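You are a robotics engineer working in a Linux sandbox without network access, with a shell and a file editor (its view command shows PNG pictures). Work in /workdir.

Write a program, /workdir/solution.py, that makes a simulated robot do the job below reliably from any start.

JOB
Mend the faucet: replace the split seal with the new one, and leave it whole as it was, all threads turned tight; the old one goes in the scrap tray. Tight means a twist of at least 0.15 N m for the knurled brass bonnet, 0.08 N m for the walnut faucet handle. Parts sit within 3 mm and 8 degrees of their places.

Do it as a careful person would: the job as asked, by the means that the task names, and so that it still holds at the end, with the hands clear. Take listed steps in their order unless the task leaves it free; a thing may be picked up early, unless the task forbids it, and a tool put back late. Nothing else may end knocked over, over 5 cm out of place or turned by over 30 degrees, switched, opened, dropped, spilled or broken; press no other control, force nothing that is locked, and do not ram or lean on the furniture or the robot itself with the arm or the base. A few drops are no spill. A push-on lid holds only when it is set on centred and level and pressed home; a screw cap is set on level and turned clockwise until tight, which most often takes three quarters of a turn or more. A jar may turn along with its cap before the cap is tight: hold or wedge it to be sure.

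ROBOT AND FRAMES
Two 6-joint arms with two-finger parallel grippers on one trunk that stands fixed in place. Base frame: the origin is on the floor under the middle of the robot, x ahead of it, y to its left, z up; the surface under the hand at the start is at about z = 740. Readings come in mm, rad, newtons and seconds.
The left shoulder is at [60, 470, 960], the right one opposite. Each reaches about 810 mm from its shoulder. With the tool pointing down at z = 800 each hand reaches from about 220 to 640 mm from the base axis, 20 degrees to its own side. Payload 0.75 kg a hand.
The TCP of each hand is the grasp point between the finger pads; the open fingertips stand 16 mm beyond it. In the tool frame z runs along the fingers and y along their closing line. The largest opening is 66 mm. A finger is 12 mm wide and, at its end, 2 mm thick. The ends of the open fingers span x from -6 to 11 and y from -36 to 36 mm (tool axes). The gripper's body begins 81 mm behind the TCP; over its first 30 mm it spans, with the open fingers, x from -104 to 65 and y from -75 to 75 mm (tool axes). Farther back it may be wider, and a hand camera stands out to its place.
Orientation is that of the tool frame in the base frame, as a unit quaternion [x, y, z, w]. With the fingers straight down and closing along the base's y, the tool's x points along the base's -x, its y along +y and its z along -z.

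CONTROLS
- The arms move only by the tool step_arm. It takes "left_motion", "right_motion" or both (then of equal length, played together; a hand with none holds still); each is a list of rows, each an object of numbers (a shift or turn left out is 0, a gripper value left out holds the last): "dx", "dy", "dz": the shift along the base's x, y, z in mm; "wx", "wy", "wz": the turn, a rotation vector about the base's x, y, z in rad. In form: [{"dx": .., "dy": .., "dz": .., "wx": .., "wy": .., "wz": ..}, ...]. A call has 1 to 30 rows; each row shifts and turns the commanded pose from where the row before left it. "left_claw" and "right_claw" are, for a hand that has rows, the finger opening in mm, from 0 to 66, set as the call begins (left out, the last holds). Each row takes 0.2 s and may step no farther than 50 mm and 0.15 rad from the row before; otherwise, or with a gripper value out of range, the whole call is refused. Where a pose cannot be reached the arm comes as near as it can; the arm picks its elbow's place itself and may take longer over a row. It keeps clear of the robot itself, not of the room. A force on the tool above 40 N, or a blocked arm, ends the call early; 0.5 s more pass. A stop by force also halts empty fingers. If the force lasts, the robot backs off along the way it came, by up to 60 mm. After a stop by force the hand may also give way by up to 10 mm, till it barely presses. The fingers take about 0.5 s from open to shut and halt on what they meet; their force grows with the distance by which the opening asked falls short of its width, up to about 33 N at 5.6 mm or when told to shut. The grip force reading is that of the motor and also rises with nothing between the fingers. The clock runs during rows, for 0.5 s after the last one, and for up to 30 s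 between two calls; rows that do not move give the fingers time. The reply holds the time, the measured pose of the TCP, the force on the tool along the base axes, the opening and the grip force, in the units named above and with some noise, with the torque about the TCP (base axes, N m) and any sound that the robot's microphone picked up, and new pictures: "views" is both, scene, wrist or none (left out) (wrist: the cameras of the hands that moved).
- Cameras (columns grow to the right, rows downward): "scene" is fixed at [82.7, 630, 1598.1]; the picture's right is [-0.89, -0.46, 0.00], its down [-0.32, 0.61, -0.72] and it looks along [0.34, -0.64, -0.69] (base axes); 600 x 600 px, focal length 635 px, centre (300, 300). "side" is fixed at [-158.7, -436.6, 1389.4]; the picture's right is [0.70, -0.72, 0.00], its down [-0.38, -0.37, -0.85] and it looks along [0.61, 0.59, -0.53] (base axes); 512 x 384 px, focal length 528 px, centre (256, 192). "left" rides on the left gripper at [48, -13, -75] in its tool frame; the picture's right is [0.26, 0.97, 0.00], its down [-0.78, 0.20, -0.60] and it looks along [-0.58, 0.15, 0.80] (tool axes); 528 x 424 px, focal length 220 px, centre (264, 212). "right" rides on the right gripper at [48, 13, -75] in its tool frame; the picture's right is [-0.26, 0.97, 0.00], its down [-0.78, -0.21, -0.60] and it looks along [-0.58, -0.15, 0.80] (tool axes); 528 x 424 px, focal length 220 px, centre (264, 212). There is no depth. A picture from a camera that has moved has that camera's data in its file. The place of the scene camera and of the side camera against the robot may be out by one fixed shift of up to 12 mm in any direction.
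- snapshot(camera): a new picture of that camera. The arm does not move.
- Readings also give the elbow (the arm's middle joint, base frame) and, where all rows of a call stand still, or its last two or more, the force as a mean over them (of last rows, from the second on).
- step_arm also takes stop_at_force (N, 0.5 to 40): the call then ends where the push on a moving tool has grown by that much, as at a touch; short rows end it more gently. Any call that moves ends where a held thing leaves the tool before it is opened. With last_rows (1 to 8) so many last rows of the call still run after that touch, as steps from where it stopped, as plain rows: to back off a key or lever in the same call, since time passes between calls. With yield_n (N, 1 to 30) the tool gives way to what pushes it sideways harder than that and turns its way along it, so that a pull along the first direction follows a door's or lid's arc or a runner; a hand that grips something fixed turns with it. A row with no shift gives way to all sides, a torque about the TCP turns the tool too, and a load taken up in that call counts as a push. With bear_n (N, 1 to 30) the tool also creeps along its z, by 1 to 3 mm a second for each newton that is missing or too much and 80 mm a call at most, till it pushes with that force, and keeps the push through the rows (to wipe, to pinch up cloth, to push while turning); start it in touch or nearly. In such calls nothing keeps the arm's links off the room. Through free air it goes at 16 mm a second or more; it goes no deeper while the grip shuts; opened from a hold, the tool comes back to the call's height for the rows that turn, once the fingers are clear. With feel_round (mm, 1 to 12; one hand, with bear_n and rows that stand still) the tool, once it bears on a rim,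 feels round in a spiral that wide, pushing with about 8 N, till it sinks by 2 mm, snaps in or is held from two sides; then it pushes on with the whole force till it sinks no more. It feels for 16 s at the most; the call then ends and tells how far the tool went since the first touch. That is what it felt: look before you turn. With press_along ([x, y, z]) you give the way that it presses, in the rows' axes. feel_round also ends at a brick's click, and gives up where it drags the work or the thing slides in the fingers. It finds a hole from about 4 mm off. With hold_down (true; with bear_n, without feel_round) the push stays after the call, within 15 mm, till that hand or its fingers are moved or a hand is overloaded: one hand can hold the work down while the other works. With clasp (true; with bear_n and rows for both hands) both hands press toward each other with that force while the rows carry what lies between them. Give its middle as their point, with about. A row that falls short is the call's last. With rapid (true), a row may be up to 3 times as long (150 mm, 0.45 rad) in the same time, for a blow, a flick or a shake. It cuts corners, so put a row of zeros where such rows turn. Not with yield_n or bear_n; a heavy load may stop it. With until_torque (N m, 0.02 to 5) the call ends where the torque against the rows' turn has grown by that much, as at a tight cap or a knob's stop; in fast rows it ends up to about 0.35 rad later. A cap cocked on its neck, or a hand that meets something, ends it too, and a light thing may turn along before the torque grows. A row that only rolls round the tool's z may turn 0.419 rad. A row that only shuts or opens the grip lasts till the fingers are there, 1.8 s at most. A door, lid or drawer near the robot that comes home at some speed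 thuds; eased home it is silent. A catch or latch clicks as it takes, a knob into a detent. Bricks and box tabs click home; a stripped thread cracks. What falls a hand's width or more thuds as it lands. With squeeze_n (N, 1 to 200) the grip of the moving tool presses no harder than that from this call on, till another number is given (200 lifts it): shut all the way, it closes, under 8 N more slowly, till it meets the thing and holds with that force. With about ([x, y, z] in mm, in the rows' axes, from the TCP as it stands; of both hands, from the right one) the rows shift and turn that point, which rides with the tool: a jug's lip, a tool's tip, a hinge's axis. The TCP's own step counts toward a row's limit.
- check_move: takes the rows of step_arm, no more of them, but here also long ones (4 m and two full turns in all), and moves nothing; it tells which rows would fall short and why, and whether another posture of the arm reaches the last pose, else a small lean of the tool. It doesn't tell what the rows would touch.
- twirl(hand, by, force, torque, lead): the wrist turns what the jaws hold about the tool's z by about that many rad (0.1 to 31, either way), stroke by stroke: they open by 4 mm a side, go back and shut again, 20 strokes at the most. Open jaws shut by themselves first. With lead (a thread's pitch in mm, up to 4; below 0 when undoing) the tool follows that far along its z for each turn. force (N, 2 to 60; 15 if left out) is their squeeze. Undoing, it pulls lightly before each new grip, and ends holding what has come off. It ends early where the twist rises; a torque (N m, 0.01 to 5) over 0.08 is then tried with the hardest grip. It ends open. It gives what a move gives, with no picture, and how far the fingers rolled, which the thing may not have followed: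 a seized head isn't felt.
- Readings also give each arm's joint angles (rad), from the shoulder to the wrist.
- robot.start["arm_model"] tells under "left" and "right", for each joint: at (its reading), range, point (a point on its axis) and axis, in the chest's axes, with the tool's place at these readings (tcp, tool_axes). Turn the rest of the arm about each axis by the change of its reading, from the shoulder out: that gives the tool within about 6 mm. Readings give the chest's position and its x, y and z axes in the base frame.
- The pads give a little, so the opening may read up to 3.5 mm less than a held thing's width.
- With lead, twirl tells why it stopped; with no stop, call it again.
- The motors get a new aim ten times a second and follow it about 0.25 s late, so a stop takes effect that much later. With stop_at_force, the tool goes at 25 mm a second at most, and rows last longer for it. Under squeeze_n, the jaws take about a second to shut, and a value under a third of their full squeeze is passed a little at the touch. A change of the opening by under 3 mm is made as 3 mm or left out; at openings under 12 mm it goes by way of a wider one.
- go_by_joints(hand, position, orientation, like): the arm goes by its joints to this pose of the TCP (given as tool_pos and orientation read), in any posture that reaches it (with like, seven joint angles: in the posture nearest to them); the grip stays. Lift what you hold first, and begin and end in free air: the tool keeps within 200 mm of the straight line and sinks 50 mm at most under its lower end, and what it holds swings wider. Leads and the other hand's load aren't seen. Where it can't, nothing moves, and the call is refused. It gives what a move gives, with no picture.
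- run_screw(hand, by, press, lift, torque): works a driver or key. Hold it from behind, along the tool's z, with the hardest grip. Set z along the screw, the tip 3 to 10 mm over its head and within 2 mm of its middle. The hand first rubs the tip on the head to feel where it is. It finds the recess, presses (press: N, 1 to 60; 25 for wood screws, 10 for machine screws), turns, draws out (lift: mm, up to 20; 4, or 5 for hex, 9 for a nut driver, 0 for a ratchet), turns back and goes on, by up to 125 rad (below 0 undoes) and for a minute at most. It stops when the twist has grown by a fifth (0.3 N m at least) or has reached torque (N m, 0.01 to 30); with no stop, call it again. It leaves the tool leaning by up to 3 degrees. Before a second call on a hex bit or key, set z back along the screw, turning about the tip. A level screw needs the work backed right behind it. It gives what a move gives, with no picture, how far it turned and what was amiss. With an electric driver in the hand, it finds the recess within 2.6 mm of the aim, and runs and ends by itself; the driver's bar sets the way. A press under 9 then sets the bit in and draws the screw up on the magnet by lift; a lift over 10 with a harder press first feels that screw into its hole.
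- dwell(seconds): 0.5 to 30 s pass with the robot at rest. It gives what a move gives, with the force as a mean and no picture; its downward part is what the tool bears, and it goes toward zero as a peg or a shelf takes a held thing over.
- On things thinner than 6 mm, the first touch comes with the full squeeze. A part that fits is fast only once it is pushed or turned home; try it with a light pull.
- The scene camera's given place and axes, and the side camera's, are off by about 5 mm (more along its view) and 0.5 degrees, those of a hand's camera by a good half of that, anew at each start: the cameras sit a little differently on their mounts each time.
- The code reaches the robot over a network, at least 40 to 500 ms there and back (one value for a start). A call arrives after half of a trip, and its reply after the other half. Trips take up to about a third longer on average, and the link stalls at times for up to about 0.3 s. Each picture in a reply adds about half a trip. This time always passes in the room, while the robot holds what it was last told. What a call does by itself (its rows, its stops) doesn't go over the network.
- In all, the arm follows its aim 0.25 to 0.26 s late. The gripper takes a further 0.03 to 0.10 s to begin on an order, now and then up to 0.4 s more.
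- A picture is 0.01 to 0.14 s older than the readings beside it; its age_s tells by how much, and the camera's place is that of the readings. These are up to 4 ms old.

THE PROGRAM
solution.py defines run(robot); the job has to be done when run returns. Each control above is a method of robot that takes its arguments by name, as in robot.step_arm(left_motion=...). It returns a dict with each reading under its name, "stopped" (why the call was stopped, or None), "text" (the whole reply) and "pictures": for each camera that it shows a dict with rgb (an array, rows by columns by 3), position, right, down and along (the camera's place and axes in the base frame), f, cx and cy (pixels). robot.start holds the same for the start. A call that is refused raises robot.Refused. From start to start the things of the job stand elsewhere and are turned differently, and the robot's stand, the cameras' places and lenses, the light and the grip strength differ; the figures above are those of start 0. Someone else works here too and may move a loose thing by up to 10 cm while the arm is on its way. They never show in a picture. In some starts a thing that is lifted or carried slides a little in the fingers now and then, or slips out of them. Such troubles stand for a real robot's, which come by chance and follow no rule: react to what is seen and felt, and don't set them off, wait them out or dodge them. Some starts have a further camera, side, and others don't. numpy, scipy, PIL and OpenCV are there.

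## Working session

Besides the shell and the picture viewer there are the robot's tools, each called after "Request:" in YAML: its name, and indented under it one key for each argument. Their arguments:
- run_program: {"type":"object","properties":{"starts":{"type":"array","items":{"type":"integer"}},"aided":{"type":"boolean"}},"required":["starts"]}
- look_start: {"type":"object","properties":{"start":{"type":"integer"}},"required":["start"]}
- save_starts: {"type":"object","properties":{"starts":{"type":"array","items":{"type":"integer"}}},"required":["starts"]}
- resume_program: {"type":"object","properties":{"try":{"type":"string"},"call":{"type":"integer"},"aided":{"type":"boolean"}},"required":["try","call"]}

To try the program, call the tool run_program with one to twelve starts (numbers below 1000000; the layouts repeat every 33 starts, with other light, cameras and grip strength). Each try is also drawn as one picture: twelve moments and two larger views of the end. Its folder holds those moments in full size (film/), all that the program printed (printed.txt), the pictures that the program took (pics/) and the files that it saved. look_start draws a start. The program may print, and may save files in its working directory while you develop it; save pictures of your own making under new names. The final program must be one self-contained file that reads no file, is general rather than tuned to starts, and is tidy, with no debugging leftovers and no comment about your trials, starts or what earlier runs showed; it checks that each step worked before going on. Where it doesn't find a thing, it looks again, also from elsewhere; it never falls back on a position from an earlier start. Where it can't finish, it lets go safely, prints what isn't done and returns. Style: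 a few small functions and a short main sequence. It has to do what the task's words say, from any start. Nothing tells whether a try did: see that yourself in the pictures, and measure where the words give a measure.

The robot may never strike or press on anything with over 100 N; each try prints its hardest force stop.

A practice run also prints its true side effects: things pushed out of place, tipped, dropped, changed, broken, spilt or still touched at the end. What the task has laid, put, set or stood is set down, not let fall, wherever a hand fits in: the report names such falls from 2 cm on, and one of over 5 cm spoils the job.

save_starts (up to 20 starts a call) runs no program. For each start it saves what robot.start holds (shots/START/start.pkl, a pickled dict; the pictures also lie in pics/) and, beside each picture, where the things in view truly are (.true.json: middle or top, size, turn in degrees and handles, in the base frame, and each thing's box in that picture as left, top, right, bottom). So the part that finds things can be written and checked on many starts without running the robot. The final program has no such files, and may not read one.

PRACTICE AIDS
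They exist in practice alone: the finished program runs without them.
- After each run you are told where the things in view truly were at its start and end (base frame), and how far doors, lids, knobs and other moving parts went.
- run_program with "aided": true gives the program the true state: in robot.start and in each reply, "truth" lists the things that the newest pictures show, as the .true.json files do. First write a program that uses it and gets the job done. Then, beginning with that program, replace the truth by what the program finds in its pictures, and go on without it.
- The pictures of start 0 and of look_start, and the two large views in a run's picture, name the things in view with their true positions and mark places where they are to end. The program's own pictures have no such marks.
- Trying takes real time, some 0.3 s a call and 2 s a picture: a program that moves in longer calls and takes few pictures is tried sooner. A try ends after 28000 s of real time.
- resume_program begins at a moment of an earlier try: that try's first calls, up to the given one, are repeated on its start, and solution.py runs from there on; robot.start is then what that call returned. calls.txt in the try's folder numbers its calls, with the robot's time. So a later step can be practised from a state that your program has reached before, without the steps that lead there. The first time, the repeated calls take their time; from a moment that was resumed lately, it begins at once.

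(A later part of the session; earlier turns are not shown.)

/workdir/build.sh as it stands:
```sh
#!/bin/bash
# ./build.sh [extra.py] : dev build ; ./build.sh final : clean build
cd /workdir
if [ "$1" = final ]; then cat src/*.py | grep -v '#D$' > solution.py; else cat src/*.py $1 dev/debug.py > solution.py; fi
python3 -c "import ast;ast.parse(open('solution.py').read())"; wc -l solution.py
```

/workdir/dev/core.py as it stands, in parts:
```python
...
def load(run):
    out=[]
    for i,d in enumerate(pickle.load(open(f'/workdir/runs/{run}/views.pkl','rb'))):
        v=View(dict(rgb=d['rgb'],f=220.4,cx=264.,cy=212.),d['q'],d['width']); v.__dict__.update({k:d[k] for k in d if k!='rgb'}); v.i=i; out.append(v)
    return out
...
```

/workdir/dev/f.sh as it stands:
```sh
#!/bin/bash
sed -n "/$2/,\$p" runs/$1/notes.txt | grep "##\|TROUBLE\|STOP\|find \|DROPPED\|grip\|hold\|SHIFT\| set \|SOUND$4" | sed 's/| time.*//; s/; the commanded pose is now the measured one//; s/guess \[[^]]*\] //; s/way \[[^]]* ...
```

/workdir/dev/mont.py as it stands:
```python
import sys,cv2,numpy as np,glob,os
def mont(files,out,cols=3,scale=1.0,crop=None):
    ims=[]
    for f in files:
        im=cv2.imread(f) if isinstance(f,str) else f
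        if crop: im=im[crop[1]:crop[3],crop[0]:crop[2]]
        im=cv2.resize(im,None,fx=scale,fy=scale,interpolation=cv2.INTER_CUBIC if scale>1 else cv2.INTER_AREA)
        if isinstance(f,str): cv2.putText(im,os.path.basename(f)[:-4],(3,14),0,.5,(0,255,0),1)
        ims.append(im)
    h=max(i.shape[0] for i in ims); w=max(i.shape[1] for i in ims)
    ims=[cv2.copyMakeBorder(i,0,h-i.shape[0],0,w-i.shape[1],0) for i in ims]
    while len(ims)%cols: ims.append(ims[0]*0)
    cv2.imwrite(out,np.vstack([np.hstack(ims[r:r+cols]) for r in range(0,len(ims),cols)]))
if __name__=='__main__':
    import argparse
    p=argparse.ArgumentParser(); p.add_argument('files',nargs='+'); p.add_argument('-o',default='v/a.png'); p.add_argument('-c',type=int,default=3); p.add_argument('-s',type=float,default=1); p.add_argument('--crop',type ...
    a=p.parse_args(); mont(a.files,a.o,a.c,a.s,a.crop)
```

View /workdir/runs/033_start111/film.png

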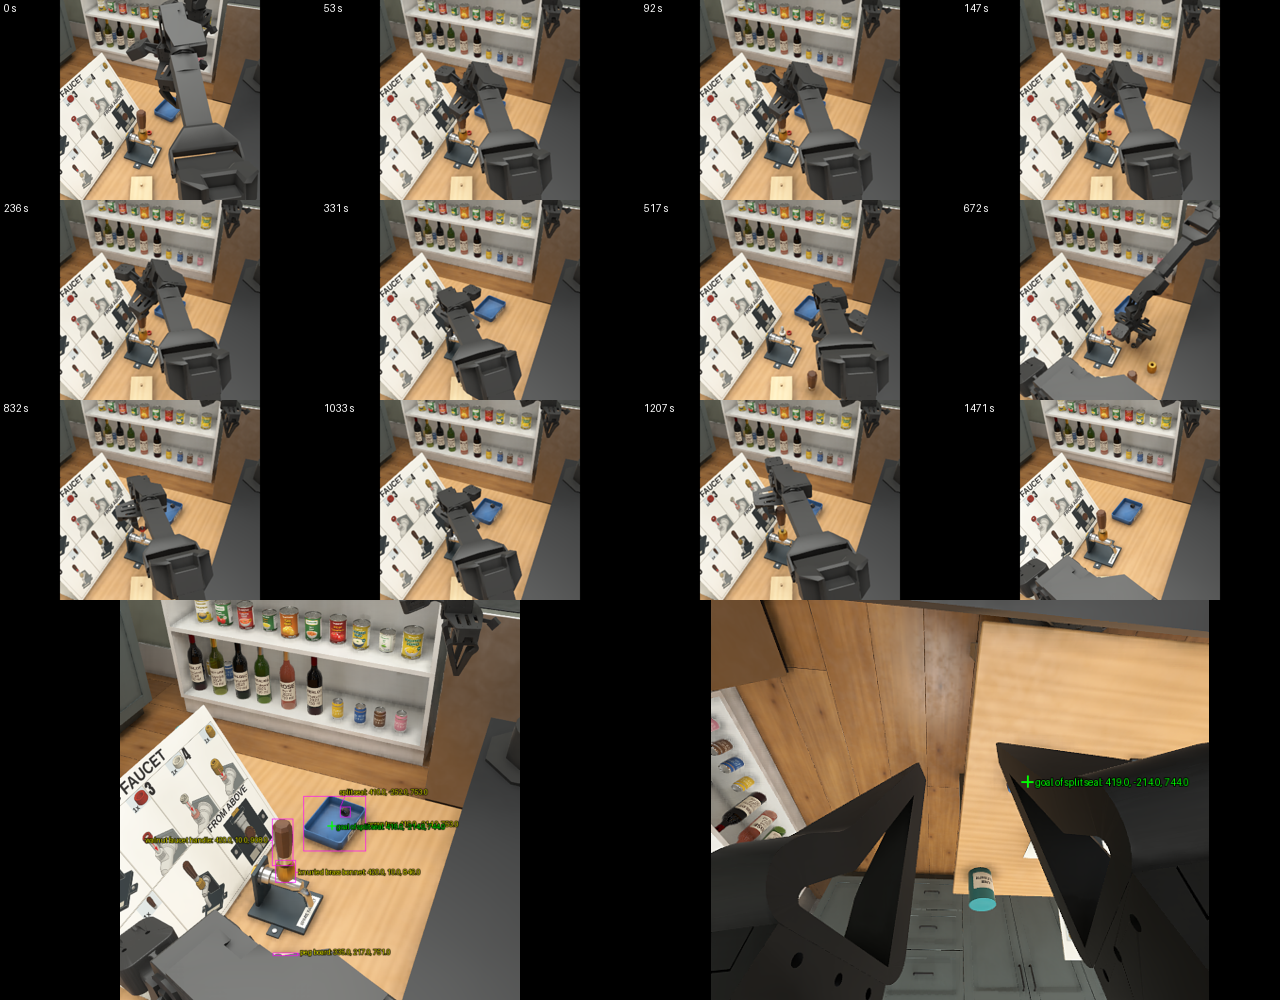

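```bash
cd /workdir && P=runs/033_start111/pics; python3 dev/mont.py $P/443_left.png $P/462_right.png $P/471_right.png $P/474_right.png $P/476_right.png $P/478_right.png $P/488_right.png $P/489_right.png $P/493_right.png $P/496_right.png $P/499_right.png $P/503_right.png -c 4 -s 0.8; sed -n 474,492p runs/033_start111/calls.txt; for k in 474 476 478 488; do python3 -c "
import json;d=json.load(open('$P/${k}_right.json')) if __import__('os').path.exists('$P/${k}_right.json') else None;print(d)"; done
```

```text
474 770.1 s step_arm
475 771.3 s step_arm
476 772.3 s step_arm
477 773.7 s step_arm
478 775.1 s step_arm
479 775.3 s snapshot
480 781.6 s step_arm
481 782.7 s step_arm
482 789.5 s step_arm
483 789.8 s snapshot
484 791.3 s step_arm
485 792.3 s go_by_joints
486 793.5 s go_by_joints
487 794.4 s step_arm
488 795.4 s go_by_joints
489 796.4 s go_by_joints
490 797.3 s step_arm
491 798.3 s go_by_joints
492 799.2 s go_by_joints
{'position': [313.5, -115.4, 857.0], 'right': [-0.9057, 0.4223, 0.0363], 'down': [0.3295, 0.6474, 0.6872], 'along': [0.2667, 0.6344, -0.7256], 'f': 220.4, 'cx': 264.0, 'cy': 212.0, 'age_s': 0.112}
{'position': [360.0, -225.8, 944.2], 'right': [0.3122, 0.9495, 0.0308], 'down': [0.6934, -0.2499, 0.6758], 'along': [0.6494, -0.1896, -0.7364], 'f': 220.4, 'cx': 264.0, 'cy': 212.0, 'age_s': 0.096}
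{'position': [360.9, -225.0, 864.2], 'right': [0.3148, 0.9486, 0.0305], 'down': [0.6923, -0.2515, 0.6763], 'along': [0.6493, -0.1918, -0.7359], 'f': 220.4, 'cx': 264.0, 'cy': 212.0, 'age_s': 0.095}
{'position': [359.0, -225.5, 878.5], 'right': [0.3166, 0.9483, 0.0235], 'down': [0.6913, -0.2475, 0.6789], 'along': [0.6496, -0.1987, -0.7338], 'f': 220.4, 'cx': 264.0, 'cy': 212.0, 'age_s': 0.098}
```

View /workdir/v/a.png

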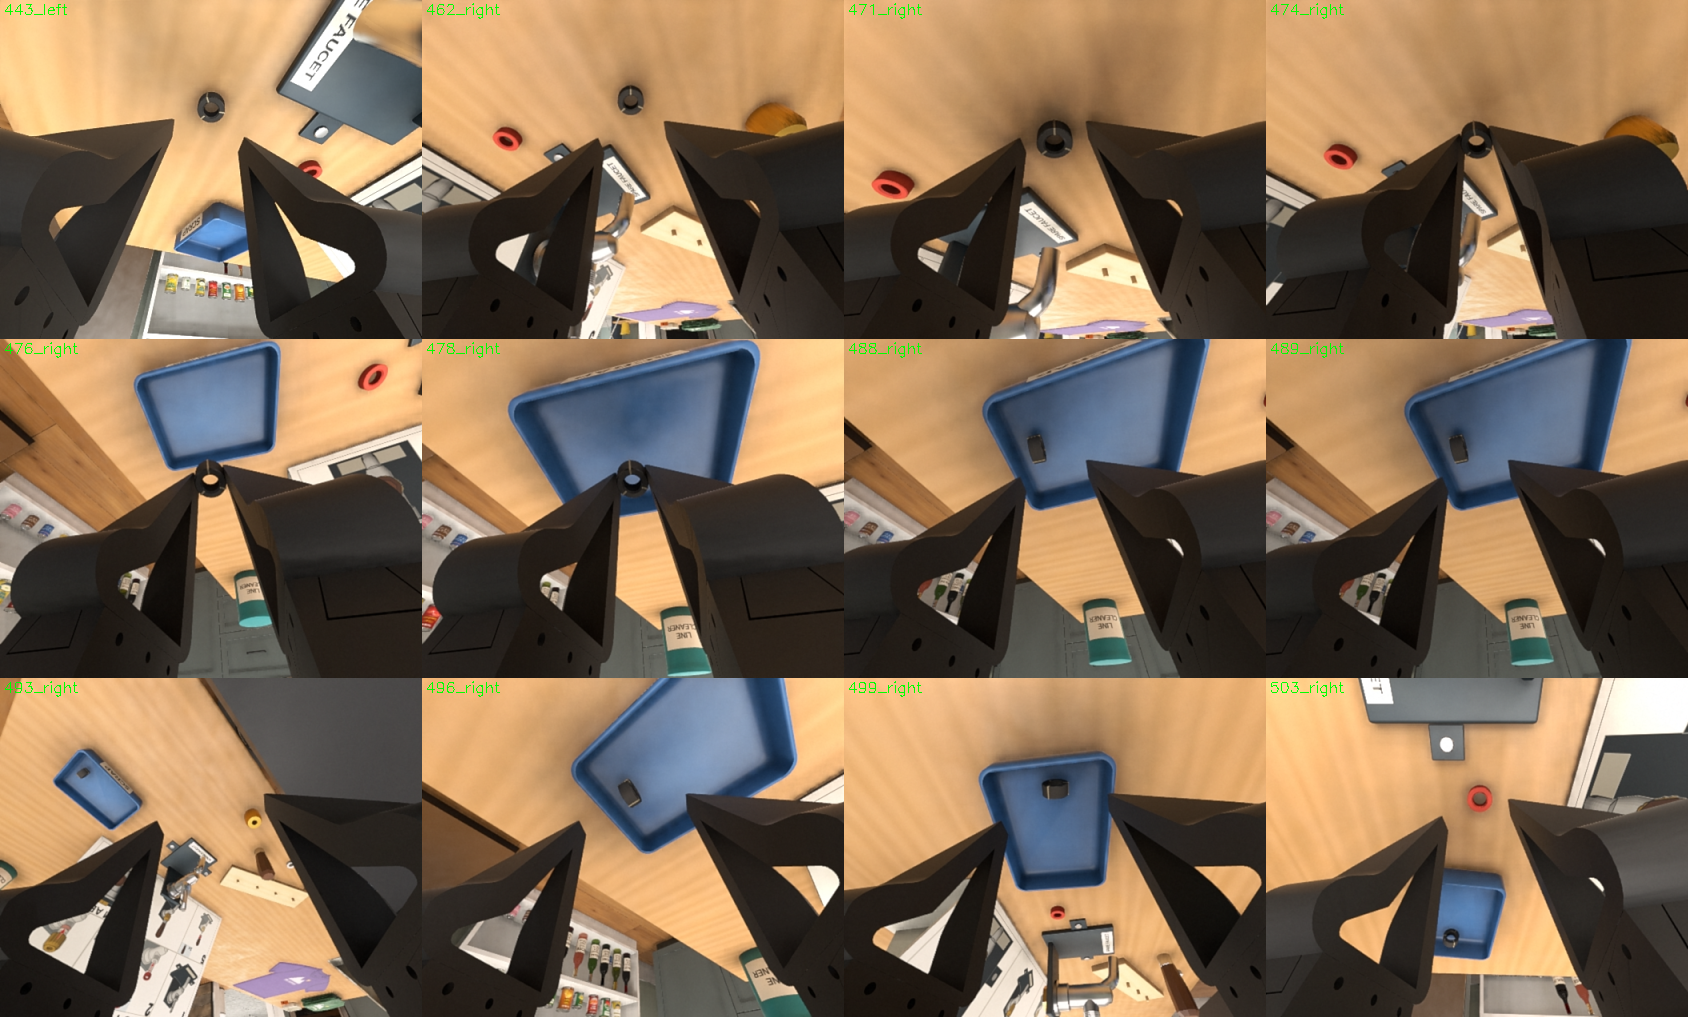

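```bash
cd /workdir && sed -n 483,512p runs/033_start111/calls.txt | tr '\n' ';'; echo; F=""; for s in 100 101 102 103 104 105 106 107 108 109 110 111; do F="$F $(ls runs/033_start$s/film/11_*.png)"; done; python3 - $F <<'E'
import sys,cv2
sys.path.insert(0,'dev')
from mont import mont
ims=[]
for f in sys.argv[1:]:
    im=cv2.imread(f); h,w=im.shape[:2]
    im=im[int(.3*h):int(.95*h),int(.2*w):int(.9*w)].copy(); cv2.putText(im,f.split('/')[1],(3,16),0,.6,(0,255,0),2); ims.append(im)
mont(ims,'v/a.png',4,1.0)
E
```

```text
483 789.8 s snapshot;484 791.3 s step_arm;485 792.3 s go_by_joints;486 793.5 s go_by_joints;487 794.4 s step_arm;488 795.4 s go_by_joints;489 796.4 s go_by_joints;490 797.3 s step_arm;491 798.3 s go_by_joints;492 799.2 s go_by_joints;493 800.2 s step_arm;494 801.1 s go_by_joints;495 802.1 s go_by_joints;496 803.0 s step_arm;497 803.3 s snapshot;498 807.0 s step_arm;499 808.4 s step_arm;500 808.6 s snapshot;501 812.5 s step_arm;502 812.8 s snapshot;503 814.6 s step_arm;504 815.5 s go_by_joints;505 816.5 s go_by_joints;506 817.5 s step_arm;507 818.5 s go_by_joints;508 819.5 s go_by_joints;509 820.4 s step_arm;510 821.4 s go_by_joints;511 822.4 s go_by_joints;512 823.4 s step_arm;
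```

View /workdir/v/a.png

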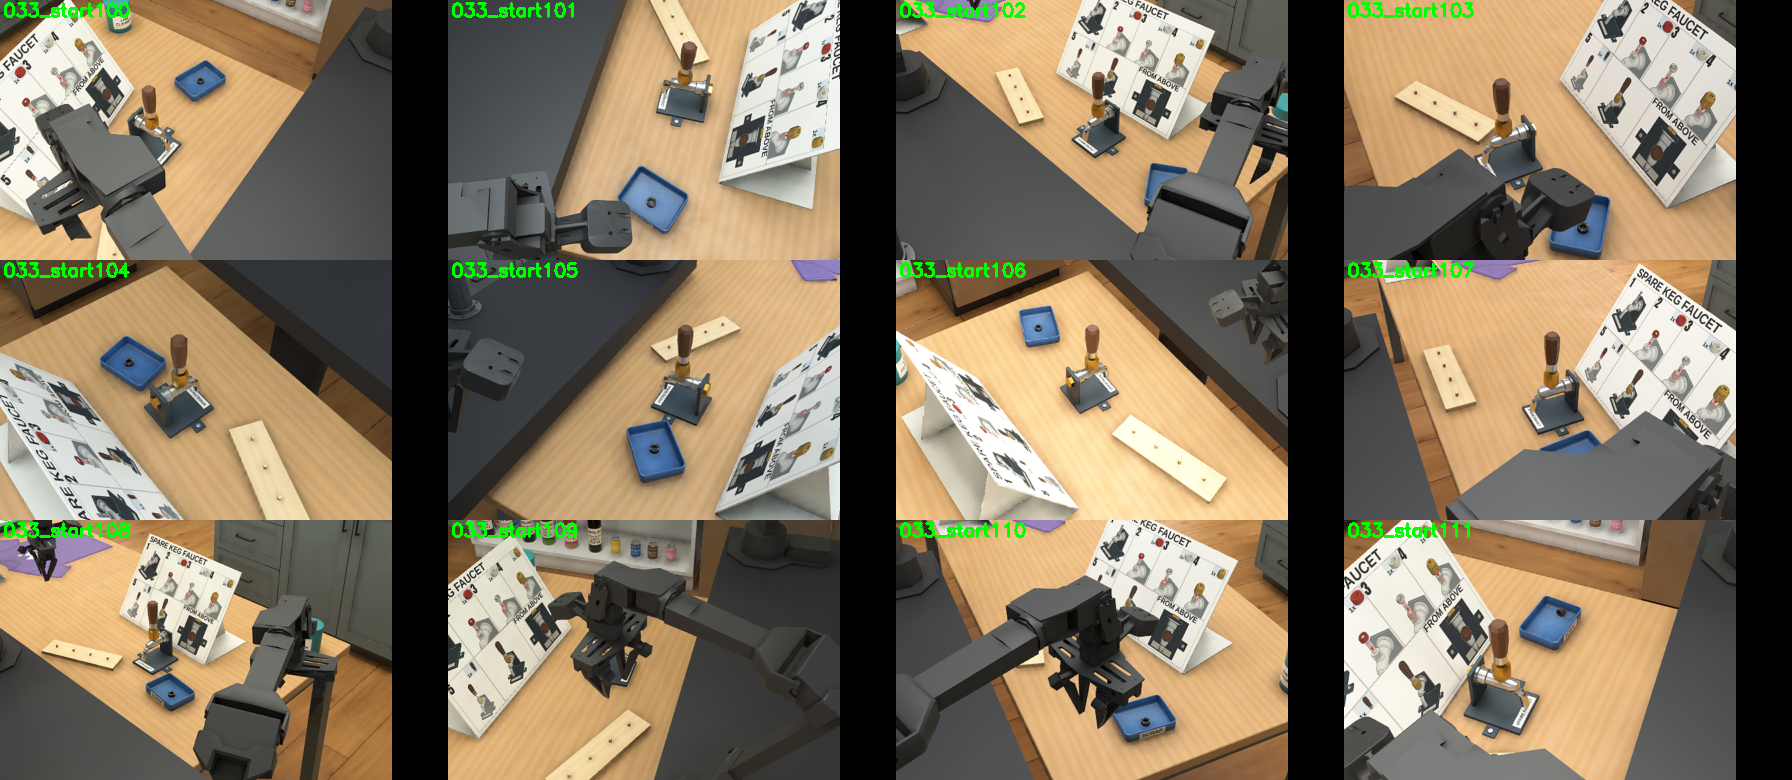

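```bash
cd /workdir && sed -n 502,530p runs/033_start111/calls.txt | tr '\n' ';'; echo; cat > dev/an37.py <<'E'
# pictures of a final-build run that show most tray
from core import *
ims=[]
for run in sys.argv[1:]:
    fs=sorted(glob.glob(f'/workdir/runs/{run}/pics/*_left.png')+glob.glob(f'/workdir/runs/{run}/pics/*_right.png'),key=lambda f:int(f.split('/')[-1].split('_')[0]))
    blue=[]
    for f in fs:
        im=cv2.imread(f).astype(int); blue.append(((im[...,0]>im[...,2]+40)&(im[...,0]>im[...,1]+20)).mean())
    k=int(np.argmax(blue)); later=[i for i in range(k+3,len(fs)) if blue[i]>0.006]
    for i in [k,k+1,k+2,later[-1] if later else k+3]:
        im=cv2.imread(fs[i]); cv2.putText(im,run[4:]+' '+fs[i].split('/')[-1],(3,20),0,.7,(0,255,0),2); ims.append(im)
mont(ims,'v/a.png',4,.75)
E
python3 dev/an37.py 033_start102 033_start107 033_start109
```

```text
502 812.8 s snapshot;503 814.6 s step_arm;504 815.5 s go_by_joints;505 816.5 s go_by_joints;506 817.5 s step_arm;507 818.5 s go_by_joints;508 819.5 s go_by_joints;509 820.4 s step_arm;510 821.4 s go_by_joints;511 822.4 s go_by_joints;512 823.4 s step_arm;513 824.4 s go_by_joints;514 825.4 s go_by_joints;515 826.3 s step_arm;516 826.5 s snapshot;517 828.0 s step_arm;518 829.2 s step_arm;519 830.5 s step_arm;520 831.6 s step_arm;521 832.8 s step_arm;522 833.9 s step_arm;523 835.1 s step_arm;524 836.3 s step_arm;525 837.4 s step_arm;526 838.6 s step_arm;527 839.7 s step_arm;528 840.8 s step_arm;529 842.0 s step_arm;530 843.2 s step_arm;
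```

View /workdir/v/a.png

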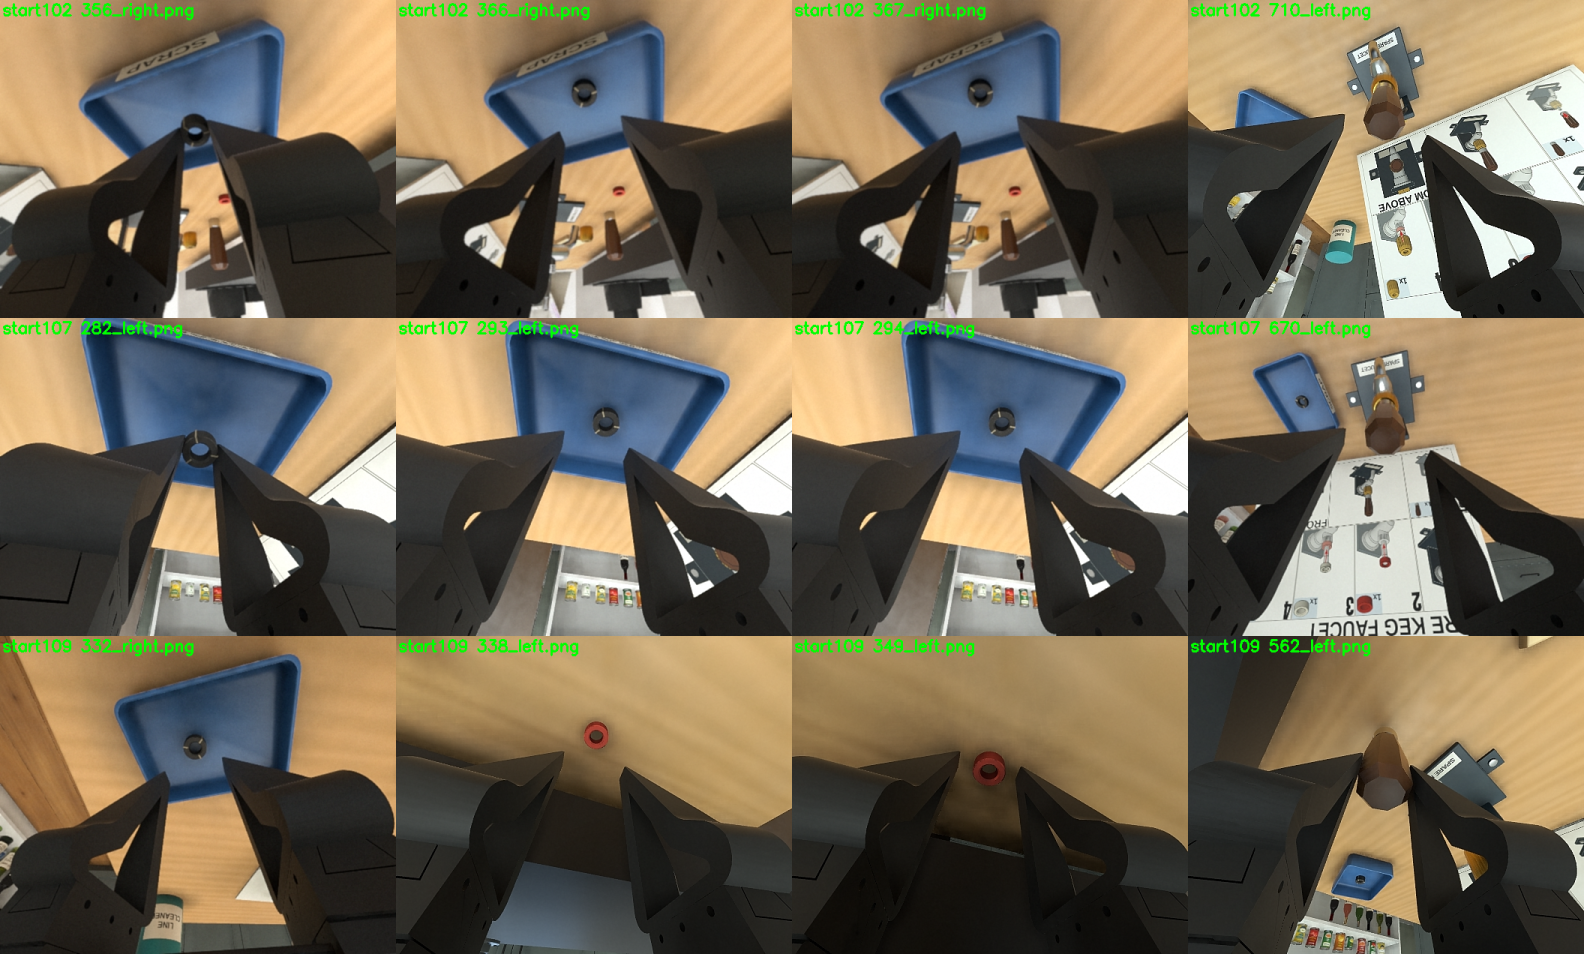

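```bash
cd /workdir; ./build.sh
```

```text
1570 solution.py
```

Request:
run_program:
  starts: [111,107]
  aided: true

```text
start 111: the program ran to its end; ended at 832 s after 551 calls; force stops 0; side effects: none; picture: runs/034_start111/film.png
truly, at the start (base frame, mm): new seal middle [443.0, -84.0, 744.0], turned 145.0 degrees; knurled brass bonnet middle [420.0, 10.0, 845.0], turned -90.0 degrees; walnut faucet handle middle [420.0, 10.0, 908.0], turned -90.0 degrees; scrap top [414.0, -234.0, 744.0], turned -101.0 degrees; scrap tray middle [414.0, -234.0, 753.0], turned -101.0 degrees; peg board middle [335.0, 217.0, 751.0], turned -66.0 degrees; leaflet middle [612.0, 41.0, 873.0], turned -91.0 degrees
truly, at the end (base frame, mm): new seal middle [443.0, -84.0, 744.0], turned 145.0 degrees; knurled brass bonnet middle [242.0, 9.0, 755.0], turned 139.0 degrees; walnut faucet handle middle [280.0, 102.0, 782.0], turned -116.0 degrees; split seal middle [413.0, -242.0, 748.0], turned 128.0 degrees; scrap top [413.0, -234.0, 744.0], turned -101.0 degrees; peg board middle [335.0, 217.0, 751.0], turned -66.0 degrees; scrap tray middle [413.0, -234.0, 753.0], turned -101.0 degrees
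Trouble: the new seal is not where it was
Trouble: the new seal is not where it was
Trouble: the new seal is not where it was
Trouble: the new seal is not where it was
Trouble: the new seal is not where it was
Trouble: the new seal is not where it was
Trouble: the new seal is not where it was
Trouble: the new seal is not where it was
Not done: mount the new seal, mount the friction ring, mount the bonnet, mount the handle.
cpu 31 s, 60 views

start 107: the program ran to its end; ended at 929 s after 613 calls; force stops 0; side effects: none; picture: runs/034_start107/film.png
truly, at the start (base frame, mm): new seal middle [362.0, -53.0, 744.0], turned -179.0 degrees; knurled brass bonnet middle [470.0, 160.0, 845.0], turned -90.0 degrees; walnut faucet handle middle [470.0, 160.0, 908.0], turned -90.0 degrees; scrap top [450.0, 18.0, 744.0], turned -176.0 degrees; peg board middle [300.0, 384.0, 751.0], turned -91.0 degrees; scrap tray middle [450.0, 18.0, 753.0], turned -176.0 degrees
truly, at the end (base frame, mm): new seal middle [470.0, 159.0, 845.0], turned -112.0 degrees; knurled brass bonnet middle [470.0, 160.0, 846.0], turned 179.0 degrees; walnut faucet handle middle [470.0, 160.0, 908.0], turned -164.0 degrees; split seal middle [452.0, 16.0, 748.0], turned -135.0 degrees; scrap top [450.0, 17.0, 744.0], turned -176.0 degrees; peg board middle [300.0, 384.0, 751.0], turned -91.0 degrees
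The faucet is mended.
cpu 35 s, 68 views
```

```bash
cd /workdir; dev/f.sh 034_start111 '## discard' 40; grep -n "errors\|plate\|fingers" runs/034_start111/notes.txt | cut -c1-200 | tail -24
```

```text
426 ## discard t=687
428 hold split seal 0.71 [-0.2 0. -1.9] at [-7.6 -249.8 113.6] truly [-11. -250. 109.] tilt 28
430 hold split seal 0.66 [-0. -0.1 -0.6] at [-7.4 -250. 34.3] truly [-8. -251. 34.] tilt 6
436 set split seal [-5.8 -251.6 2.6 -0.7 -0.4] upright -0.50 truly [-7. -252. 4.]
440 find split seal score 0.62 [-6.8 -251.9 8.5] axis [0. 0. 1.] truly [-7. -252. 4.]
441 ## pick new seal t=707
444 find new seal score 0.60 [19.2 -96.3 16.5] axis [0. 0. 1.] truly [23. -94. 0.]
455 find new seal score 0.36 [15.9 -100.9 16.5] axis [0. 0. 1.] truly [23. -94. 0.]
455 TROUBLE the new seal is not where it was truly [23. -94. 0.]
458 ## pick new seal t=730
461 find new seal score 0.60 [18.5 -97.7 16.5] axis [0. 0. 1.] truly [23. -94. 0.]
469 find new seal score 0.37 [14.8 -99.3 16.5] axis [0. 0. 1.] truly [23. -94. 0.]
469 TROUBLE the new seal is not where it was truly [23. -94. 0.]
472 ## pick new seal t=745
475 find new seal score 0.61 [18.6 -97.3 16.5] axis [0. 0. 1.] truly [23. -94. 0.]
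480 find new seal score 0.37 [15.1 -99.2 16.5] axis [0. 0. 1.] truly [23. -94. 0.]
480 TROUBLE the new seal is not where it was truly [23. -94. 0.]
483 ## pick new seal t=757
486 find new seal score 0.60 [18.5 -97.4 16.5] axis [0. 0. 1.] truly [23. -94. 0.]
497 find new seal score 0.38 [14.5 -99.3 16.5] axis [0. 0. 1.] truly [23. -94. 0.]
497 TROUBLE the new seal is not where it was truly [23. -94. 0.]
500 ## pick new seal t=774
503 find new seal score 0.61 [18.8 -97.5 16.5] axis [0. 0. 1.] truly [23. -94. 0.]
514 find new seal score 0.36 [15.1 -99. 16.5] axis [0. 0. 1.] truly [23. -94. 0.]
514 TROUBLE the new seal is not where it was truly [23. -94. 0.]
517 ## pick new seal t=792
520 find new seal score 0.60 [18.5 -97.6 16.5] axis [0. 0. 1.] truly [23. -94. 0.]
525 find new seal score 0.36 [14.4 -99.2 16.5] axis [0. 0. 1.] truly [23. -94. 0.]
525 TROUBLE the new seal is not where it was truly [23. -94. 0.]
528 ## pick new seal t=803
531 find new seal score 0.61 [18.6 -97.5 16.5] axis [0. 0. 1.] truly [23. -94. 0.]
536 find new seal score 0.36 [15.8 -101.1 16.5] axis [0. 0. 1.] truly [23. -94. 0.]
536 TROUBLE the new seal is not where it was truly [23. -94. 0.]
539 ## pick new seal t=815
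542 find new seal score 0.63 [18.6 -97.5 16.5] axis [0. 0. 1.] truly [23. -94. 0.]
547 find new seal score 0.37 [14.8 -99.2 16.5] axis [0. 0. 1.] truly [23. -94. 0.]
547 TROUBLE the new seal is not where it was truly [23. -94. 0.]
551 ## end t=832
31:18 plate 163 163
32:18 errors 7 med 0.10 [42.4 27.6  3.3] [-0.2  0.  -1.8  0.5 -0.9  6.7  1.4  1.8] [-3.   3.5  3. ] [-0.3 -0.1 -0.1]
33:18 fingers [-3.   3.2  3.4] 80
34:18 errors 7 med 0.10 [42.5 27.6  3.5] [-0.2  0.1 -1.8  0.4 -0.9  6.7  1.4  1.9] [-2.9  3.3  3.2] [-0.3 -0.1  0.1]
182:172 plate 82 87
183:172 errors 8 med 0.12 [43.3 27.4  2.2] [-0.2 -0.  -1.7  0.3 -0.9  6.7  1.6  1.9] [-2.9  3.3  3.3] [-0.3 -0.1  0.1]
322:318 plate 125 127
323:318 errors 9 med 0.13 [43.3 27.2  1.5] [-0.2 -0.  -1.8  0.2 -0.8  6.7  1.5  1.9] [-2.9  3.3  3.3] [-0.3 -0.1  0.1]
365:356 plate 123 125
366:356 errors 10 med 0.12 [43.4 27.2  1.6] [-0.2  0.  -1.8  0.2 -0.8  6.7  1.5  1.9] [-2.9  3.3  3.3] [-0.3 -0.1  0.1]
410:397 plate 131 134
411:397 errors 1 med 0.12 [18.5 10.7 -3.2] [ 0.  -0.  -2.8 -0.  -0.  -1.1 -0.7  5.8] [-0.1 -0.2  0.2] [-0. -0.  0.]
414:399 plate 181 187
415:399 errors 2 med 0.11 [18.5 11.  -3. ] [ 0.   0.  -3.  -0.  -0.  -1.3 -0.7  5.6] [-0.8  0.4  0.2] [-0.   0.   0.1]
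420:403 plate 131 132
421:403 errors 3 med 0.11 [18.9 10.  -2.1] [-0.   0.  -3.3  0.1  0.  -1.2 -0.9  5.3] [-1.1  0.1 -0.6] [0.  0.  0.1]
424:405 plate 141 143
425:405 errors 4 med 0.09 [21.6 10.1 -1.8] [-0.1 -0.  -3.4  0.2 -0.1 -1.  -0.6  5.1] [-0.9 -0.  -1.3] [0.  0.1 0.1]
428:407 plate 181 182
429:407 errors 5 med 0.09 [23.3 10.3  0.7] [-0.1 -0.1 -3.5  0.2  0.1 -0.9 -0.6  5. ] [-0.9 -0.2 -0.8] [0.  0.1 0.1]
432:409 plate 151 153
433:409 errors 6 med 0.09 [24.  10.8  0.3] [-0.1 -0.1 -3.6 -0.   0.2 -0.8 -0.5  4.9] [-1.2 -0.6  0.2] [0.1 0.1 0.1]
434:409 fingers [-1.  -1.7  0.8] 80
435:409 errors 6 med 0.08 [23.5 11.2  1.2] [-0.1 -0.2 -3.7  0.1  0.1 -0.9 -0.5  4.9] [-0.9 -2.2  0.6] [0.1 0.4 0.1]
```

```bash
cd /workdir && sed -n '/## discard/,$p' runs/034_start111/notes.txt | cut -c1-230 | head -60
```

```text
426 ## discard t=687
427 move r [  -6.  -252.   114.    -0.7    0. ] miss [ 2.1 -2.1 -1.5] way [0.9 1.  1.  0.3 0.  0. ] dq [-4.4  5.2 -2.7 -5.8 -0.9  4.9] Fz 5.80 tw -0.03 w 16.30
428 view 40 discard
428 hold split seal 0.71 [-0.2  0.  -1.9] at [  -7.6 -249.8  113.6] truly [ -11. -250.  109.] tilt 28
428 blue 0.75 0.00 truly [  -6. -244.    0.]
428 tray 0.77 [  -6. -244.] truly [  -6. -244.    0.]
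429 move r [  -6.  -252.    35.1   -0.7   -0.4] miss [ 1.2 -2.   0.4] way [0. 1. 0. 1. 1. 0.] dq [-4.9 -1.7  1.4 -1.2 -1.1  4.9] Fz 2.50 tw 0.02 w 16.30
430 view 41 discard
430 hold split seal 0.66 [-0.  -0.1 -0.6] at [  -7.4 -250.    34.3] truly [  -8. -251.   34.] tilt 6
430 blue 0.54 0.00 truly [  -6. -244.    0.]
431 move r [  -6.  -252.    21.1   -0.7   -0.4] miss [ 0.4 -2.1 -0.2] way [0.3 1.  1.  1.  0.  0. ] dq [-5.6 -0.2  2.   1.2  0.7 -2.6] Fz 4.40 tw 0.02 w 16.30
434 approach 1 [  -6.  -252.    12.1   -0.7   -0.4] first [-0.2 -0.2 -0.3] miss [-0.5 -0.5  0.2] dq [-0.9  2.5 -3.9  0.2  8.   3.9] trim [ 2.7 -2.4  8.3  1.2 -2.7 -0.2] t 700.80
435 move r [  -6.  -252.     3.1   -0.7   -0.4] miss [ 0.1 -0.2 -0.7] way [1.  1.  0.  0.9 0.  0.9] dq [-1.1  2.9 -2.1  1.   1.2 -5.5] Fz 5.20 tw 0.08 w 16.30
436 move r [  -6.  -252.     0.1   -0.7   -0.4] miss [-0.2 -0.4 -2.5] way [1. 1. 0. 1. 0. 0.] dq [-1.3  7.2 -2.8  1.3 -0.  -0.1] Fz 8.20 tw 0.00 w 16.30
436 set split seal [  -5.8 -251.6    2.6   -0.7   -0.4] upright -0.50 truly [  -7. -252.    4.]
438 claw 37.40 200 w 37.40 0.00 moved [-0.7 -0.  -0.8]
439 move r [  -5.8 -251.6   50.6   -0.7   -0.4] miss [2.5 1.1 2.4] way [0.6 0.  0.  0.  1.  1. ] dq [-0.3 -1.5 -8.6 -0.2  3.4  2. ] Fz -7.40 tw -0.00 w 37.40
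440 view 42 discard
440 find split seal guess [  -6. -252.] score 0.62 [  -6.8 -251.9    8.5] axis [0. 0. 1.] truly [  -7. -252.    4.]
441 view 43 discard
441 blue 0.79 0.00 truly [  -7. -244.    0.]
441 ## pick new seal t=707
442 claw 37.40 200 w 37.40 0.10 moved [0. 0. 0.]
443 move r [ 18.9 -86.5  62.    0.    0.2] miss [ 2.4 -1.7  0.2] way [1. 1. 1. 1. 0. 0.] dq [-4.7  0.9 -2.2 -1.9  0.7  1.5] Fz 5.30 tw 0.05 w 37.40
444 view 44 pick new seal
444 find new seal guess [ 18.9 -86.5] score 0.60 [ 19.2 -96.3  16.5] axis [0. 0. 1.] truly [ 23. -94.   0.]
445 move r [ 19.2 -96.3  21.    0.    0.2] miss [ 4.  -1.5  0.6] way [0. 1. 1. 1. 0. 0.] dq [-7.5  2.9 -7.8  0.9  3.1 -5.7] Fz 4.80 tw -0.03 w 37.40
448 approach 1 [ 19.2 -96.3  12.    0.    0.2] first [ 1.1  0.6 -0. ] miss [1.7 1.  0.8] dq [-1.3  2.6 -8.   1.1  2.8  0.6] trim [ 2.  -1.   4.   1.1 -1.6 -0.6] t 719.90
451 approach 2 [ 19.2 -96.3  12.    0.    0.2] first [-0.6 -0.2 -1.3] miss [ 0.9 -0.3  0.1] dq [-0.7  1.3 -3.1 -3.8  2.4  4.4] trim [ 1.  -0.7  3.2  0.9 -1.4 -1.3] t 723.00
454 approach 3 [ 19.2 -96.3  12.    0.    0.2] first [-0.8 -0.2 -0.9] miss [-0.5  0.2 -0.5] dq [ 1.8  0.8  0.4 -2.9 -0.6 -2.6] trim [ 1.6 -0.2  3.5  1.  -2.  -0.9] t 726.00
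455 view 45 pick new seal
455 find new seal guess [ 19.2 -96.3] score 0.36 [  15.9 -100.9   16.5] axis [0. 0. 1.] truly [ 23. -94.   0.]
455 TROUBLE the new seal is not where it was truly [ 23. -94.   0.]
457 claw 37.40 200 w 37.40 0.10 moved [0. 0. 0.]
458 move r [ 19.7 -96.5  42.5  -0.    0.3] miss [1.5 2.7 4.6] way [0.7 0.  0.  0.  1.  1. ] dq [ 0.9 -6.3 -3.8  2.4 -2.2 -2.6] Fz -8.00 tw -0.06 w 37.40
458 ## pick new seal t=730
459 claw 37.40 200 w 37.40 0.10 moved [0. 0. 0.]
460 move r [  15.9 -100.9   62.     0.     0.2] miss [1.  0.8 4.2] way [0. 0. 1. 1. 1. 0.] dq [-0.8 -6.1 -4.   1.6  5.6 -3. ] Fz -6.80 tw 0.06 w 37.40
461 view 46 pick new seal
461 find new seal guess [  15.9 -100.9] score 0.60 [ 18.5 -97.7  16.5] axis [0. 0. 1.] truly [ 23. -94.   0.]
462 move r [ 18.5 -97.7  21.    0.    0.2] miss [1.9 1.1 1.2] way [1. 1. 0. 1. 0. 0.] dq [-1.5 -0.1 -3.2  1.4 -3.9  4.7] Fz 3.70 tw 0.06 w 37.40
465 approach 1 [ 18.5 -97.7  12.    0.    0.2] first [-0.2 -0.5 -0.4] miss [ 1.4  0.5 -0. ] dq [-0.9  2.8 -5.1 -1.1  0.6 -2.9] trim [ 0.8  1.3  0.6  0.9 -1.7 -1.4] t 738.00
468 approach 2 [ 18.5 -97.7  12.    0.    0.2] first [-1.2 -0.7 -0.9] miss [-0.7 -0.2 -0.3] dq [ 0.1  0.7 -0.8  2.2  3.8 -6.8] trim [ 1.2  1.   2.   1.  -2.2 -1.2] t 741.10
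469 view 47 pick new seal
469 find new seal guess [ 18.5 -97.7] score 0.37 [ 14.8 -99.3  16.5] axis [0. 0. 1.] truly [ 23. -94.   0.]
469 TROUBLE the new seal is not where it was truly [ 23. -94.   0.]
471 claw 37.40 200 w 37.40 0.10 moved [0. 0. 0.]
472 move r [ 19.2 -97.5  42.3  -0.    0.3] miss [1.8 1.  3.5] way [0.  0.  0.  0.5 1.  0.4] dq [-0.9 -3.  -7.5 -0.9  6.6  0.9] Fz -7.90 tw 0.04 w 37.40
472 ## pick new seal t=745
473 claw 37.40 200 w 37.40 0.10 moved [ 0.  -0.   0.1]
474 move r [ 14.8 -99.3  62.    0.    0.2] miss [ 1.3 -0.4  2.1] way [1. 0. 1. 1. 1. 0.] dq [-2.8 -5.1  2.6  1.9 -3.7 -4.5] Fz -6.90 tw -0.06 w 37.40
475 view 48 pick new seal
475 find new seal guess [ 14.8 -99.3] score 0.61 [ 18.6 -97.3  16.5] axis [0. 0. 1.] truly [ 23. -94.   0.]
476 move r [ 18.6 -97.3  21.    0.    0.2] miss [2.8 0.3 1.3] way [0. 1. 0. 1. 0. 0.] dq [-3.2  0.4 -4.8 -0.4 -2.   2. ] Fz 3.90 tw -0.02 w 37.40
479 approach 1 [ 18.6 -97.3  12.    0.    0.2] first [-1.  -0.1 -0. ] miss [-0.6  0.5  0.3] dq [ 1.3  0.  -1.5  0.8  3.3 -4.9] trim [ 2.1  0.6  2.2  1.1 -1.9 -0.6] t 752.80
480 view 49 pick new seal
480 find new seal guess [ 18.6 -97.3] score 0.37 [ 15.1 -99.2  16.5] axis [0. 0. 1.] truly [ 23. -94.   0.]
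480 TROUBLE the new seal is not where it was truly [ 23. -94.   0.]
482 claw 37.40 200 w 37.40 0.20 moved [0. 0. 0.]
483 move r [ 19.3 -97.8  41.7  -0.    0.3] miss [1.9 1.3 4.1] way [0.6 0.  0.  0.  1.  1. ] dq [-2.6 -7.4  0.3  6.7 -5.  -6. ] Fz -7.40 tw -0.09 w 37.40
```

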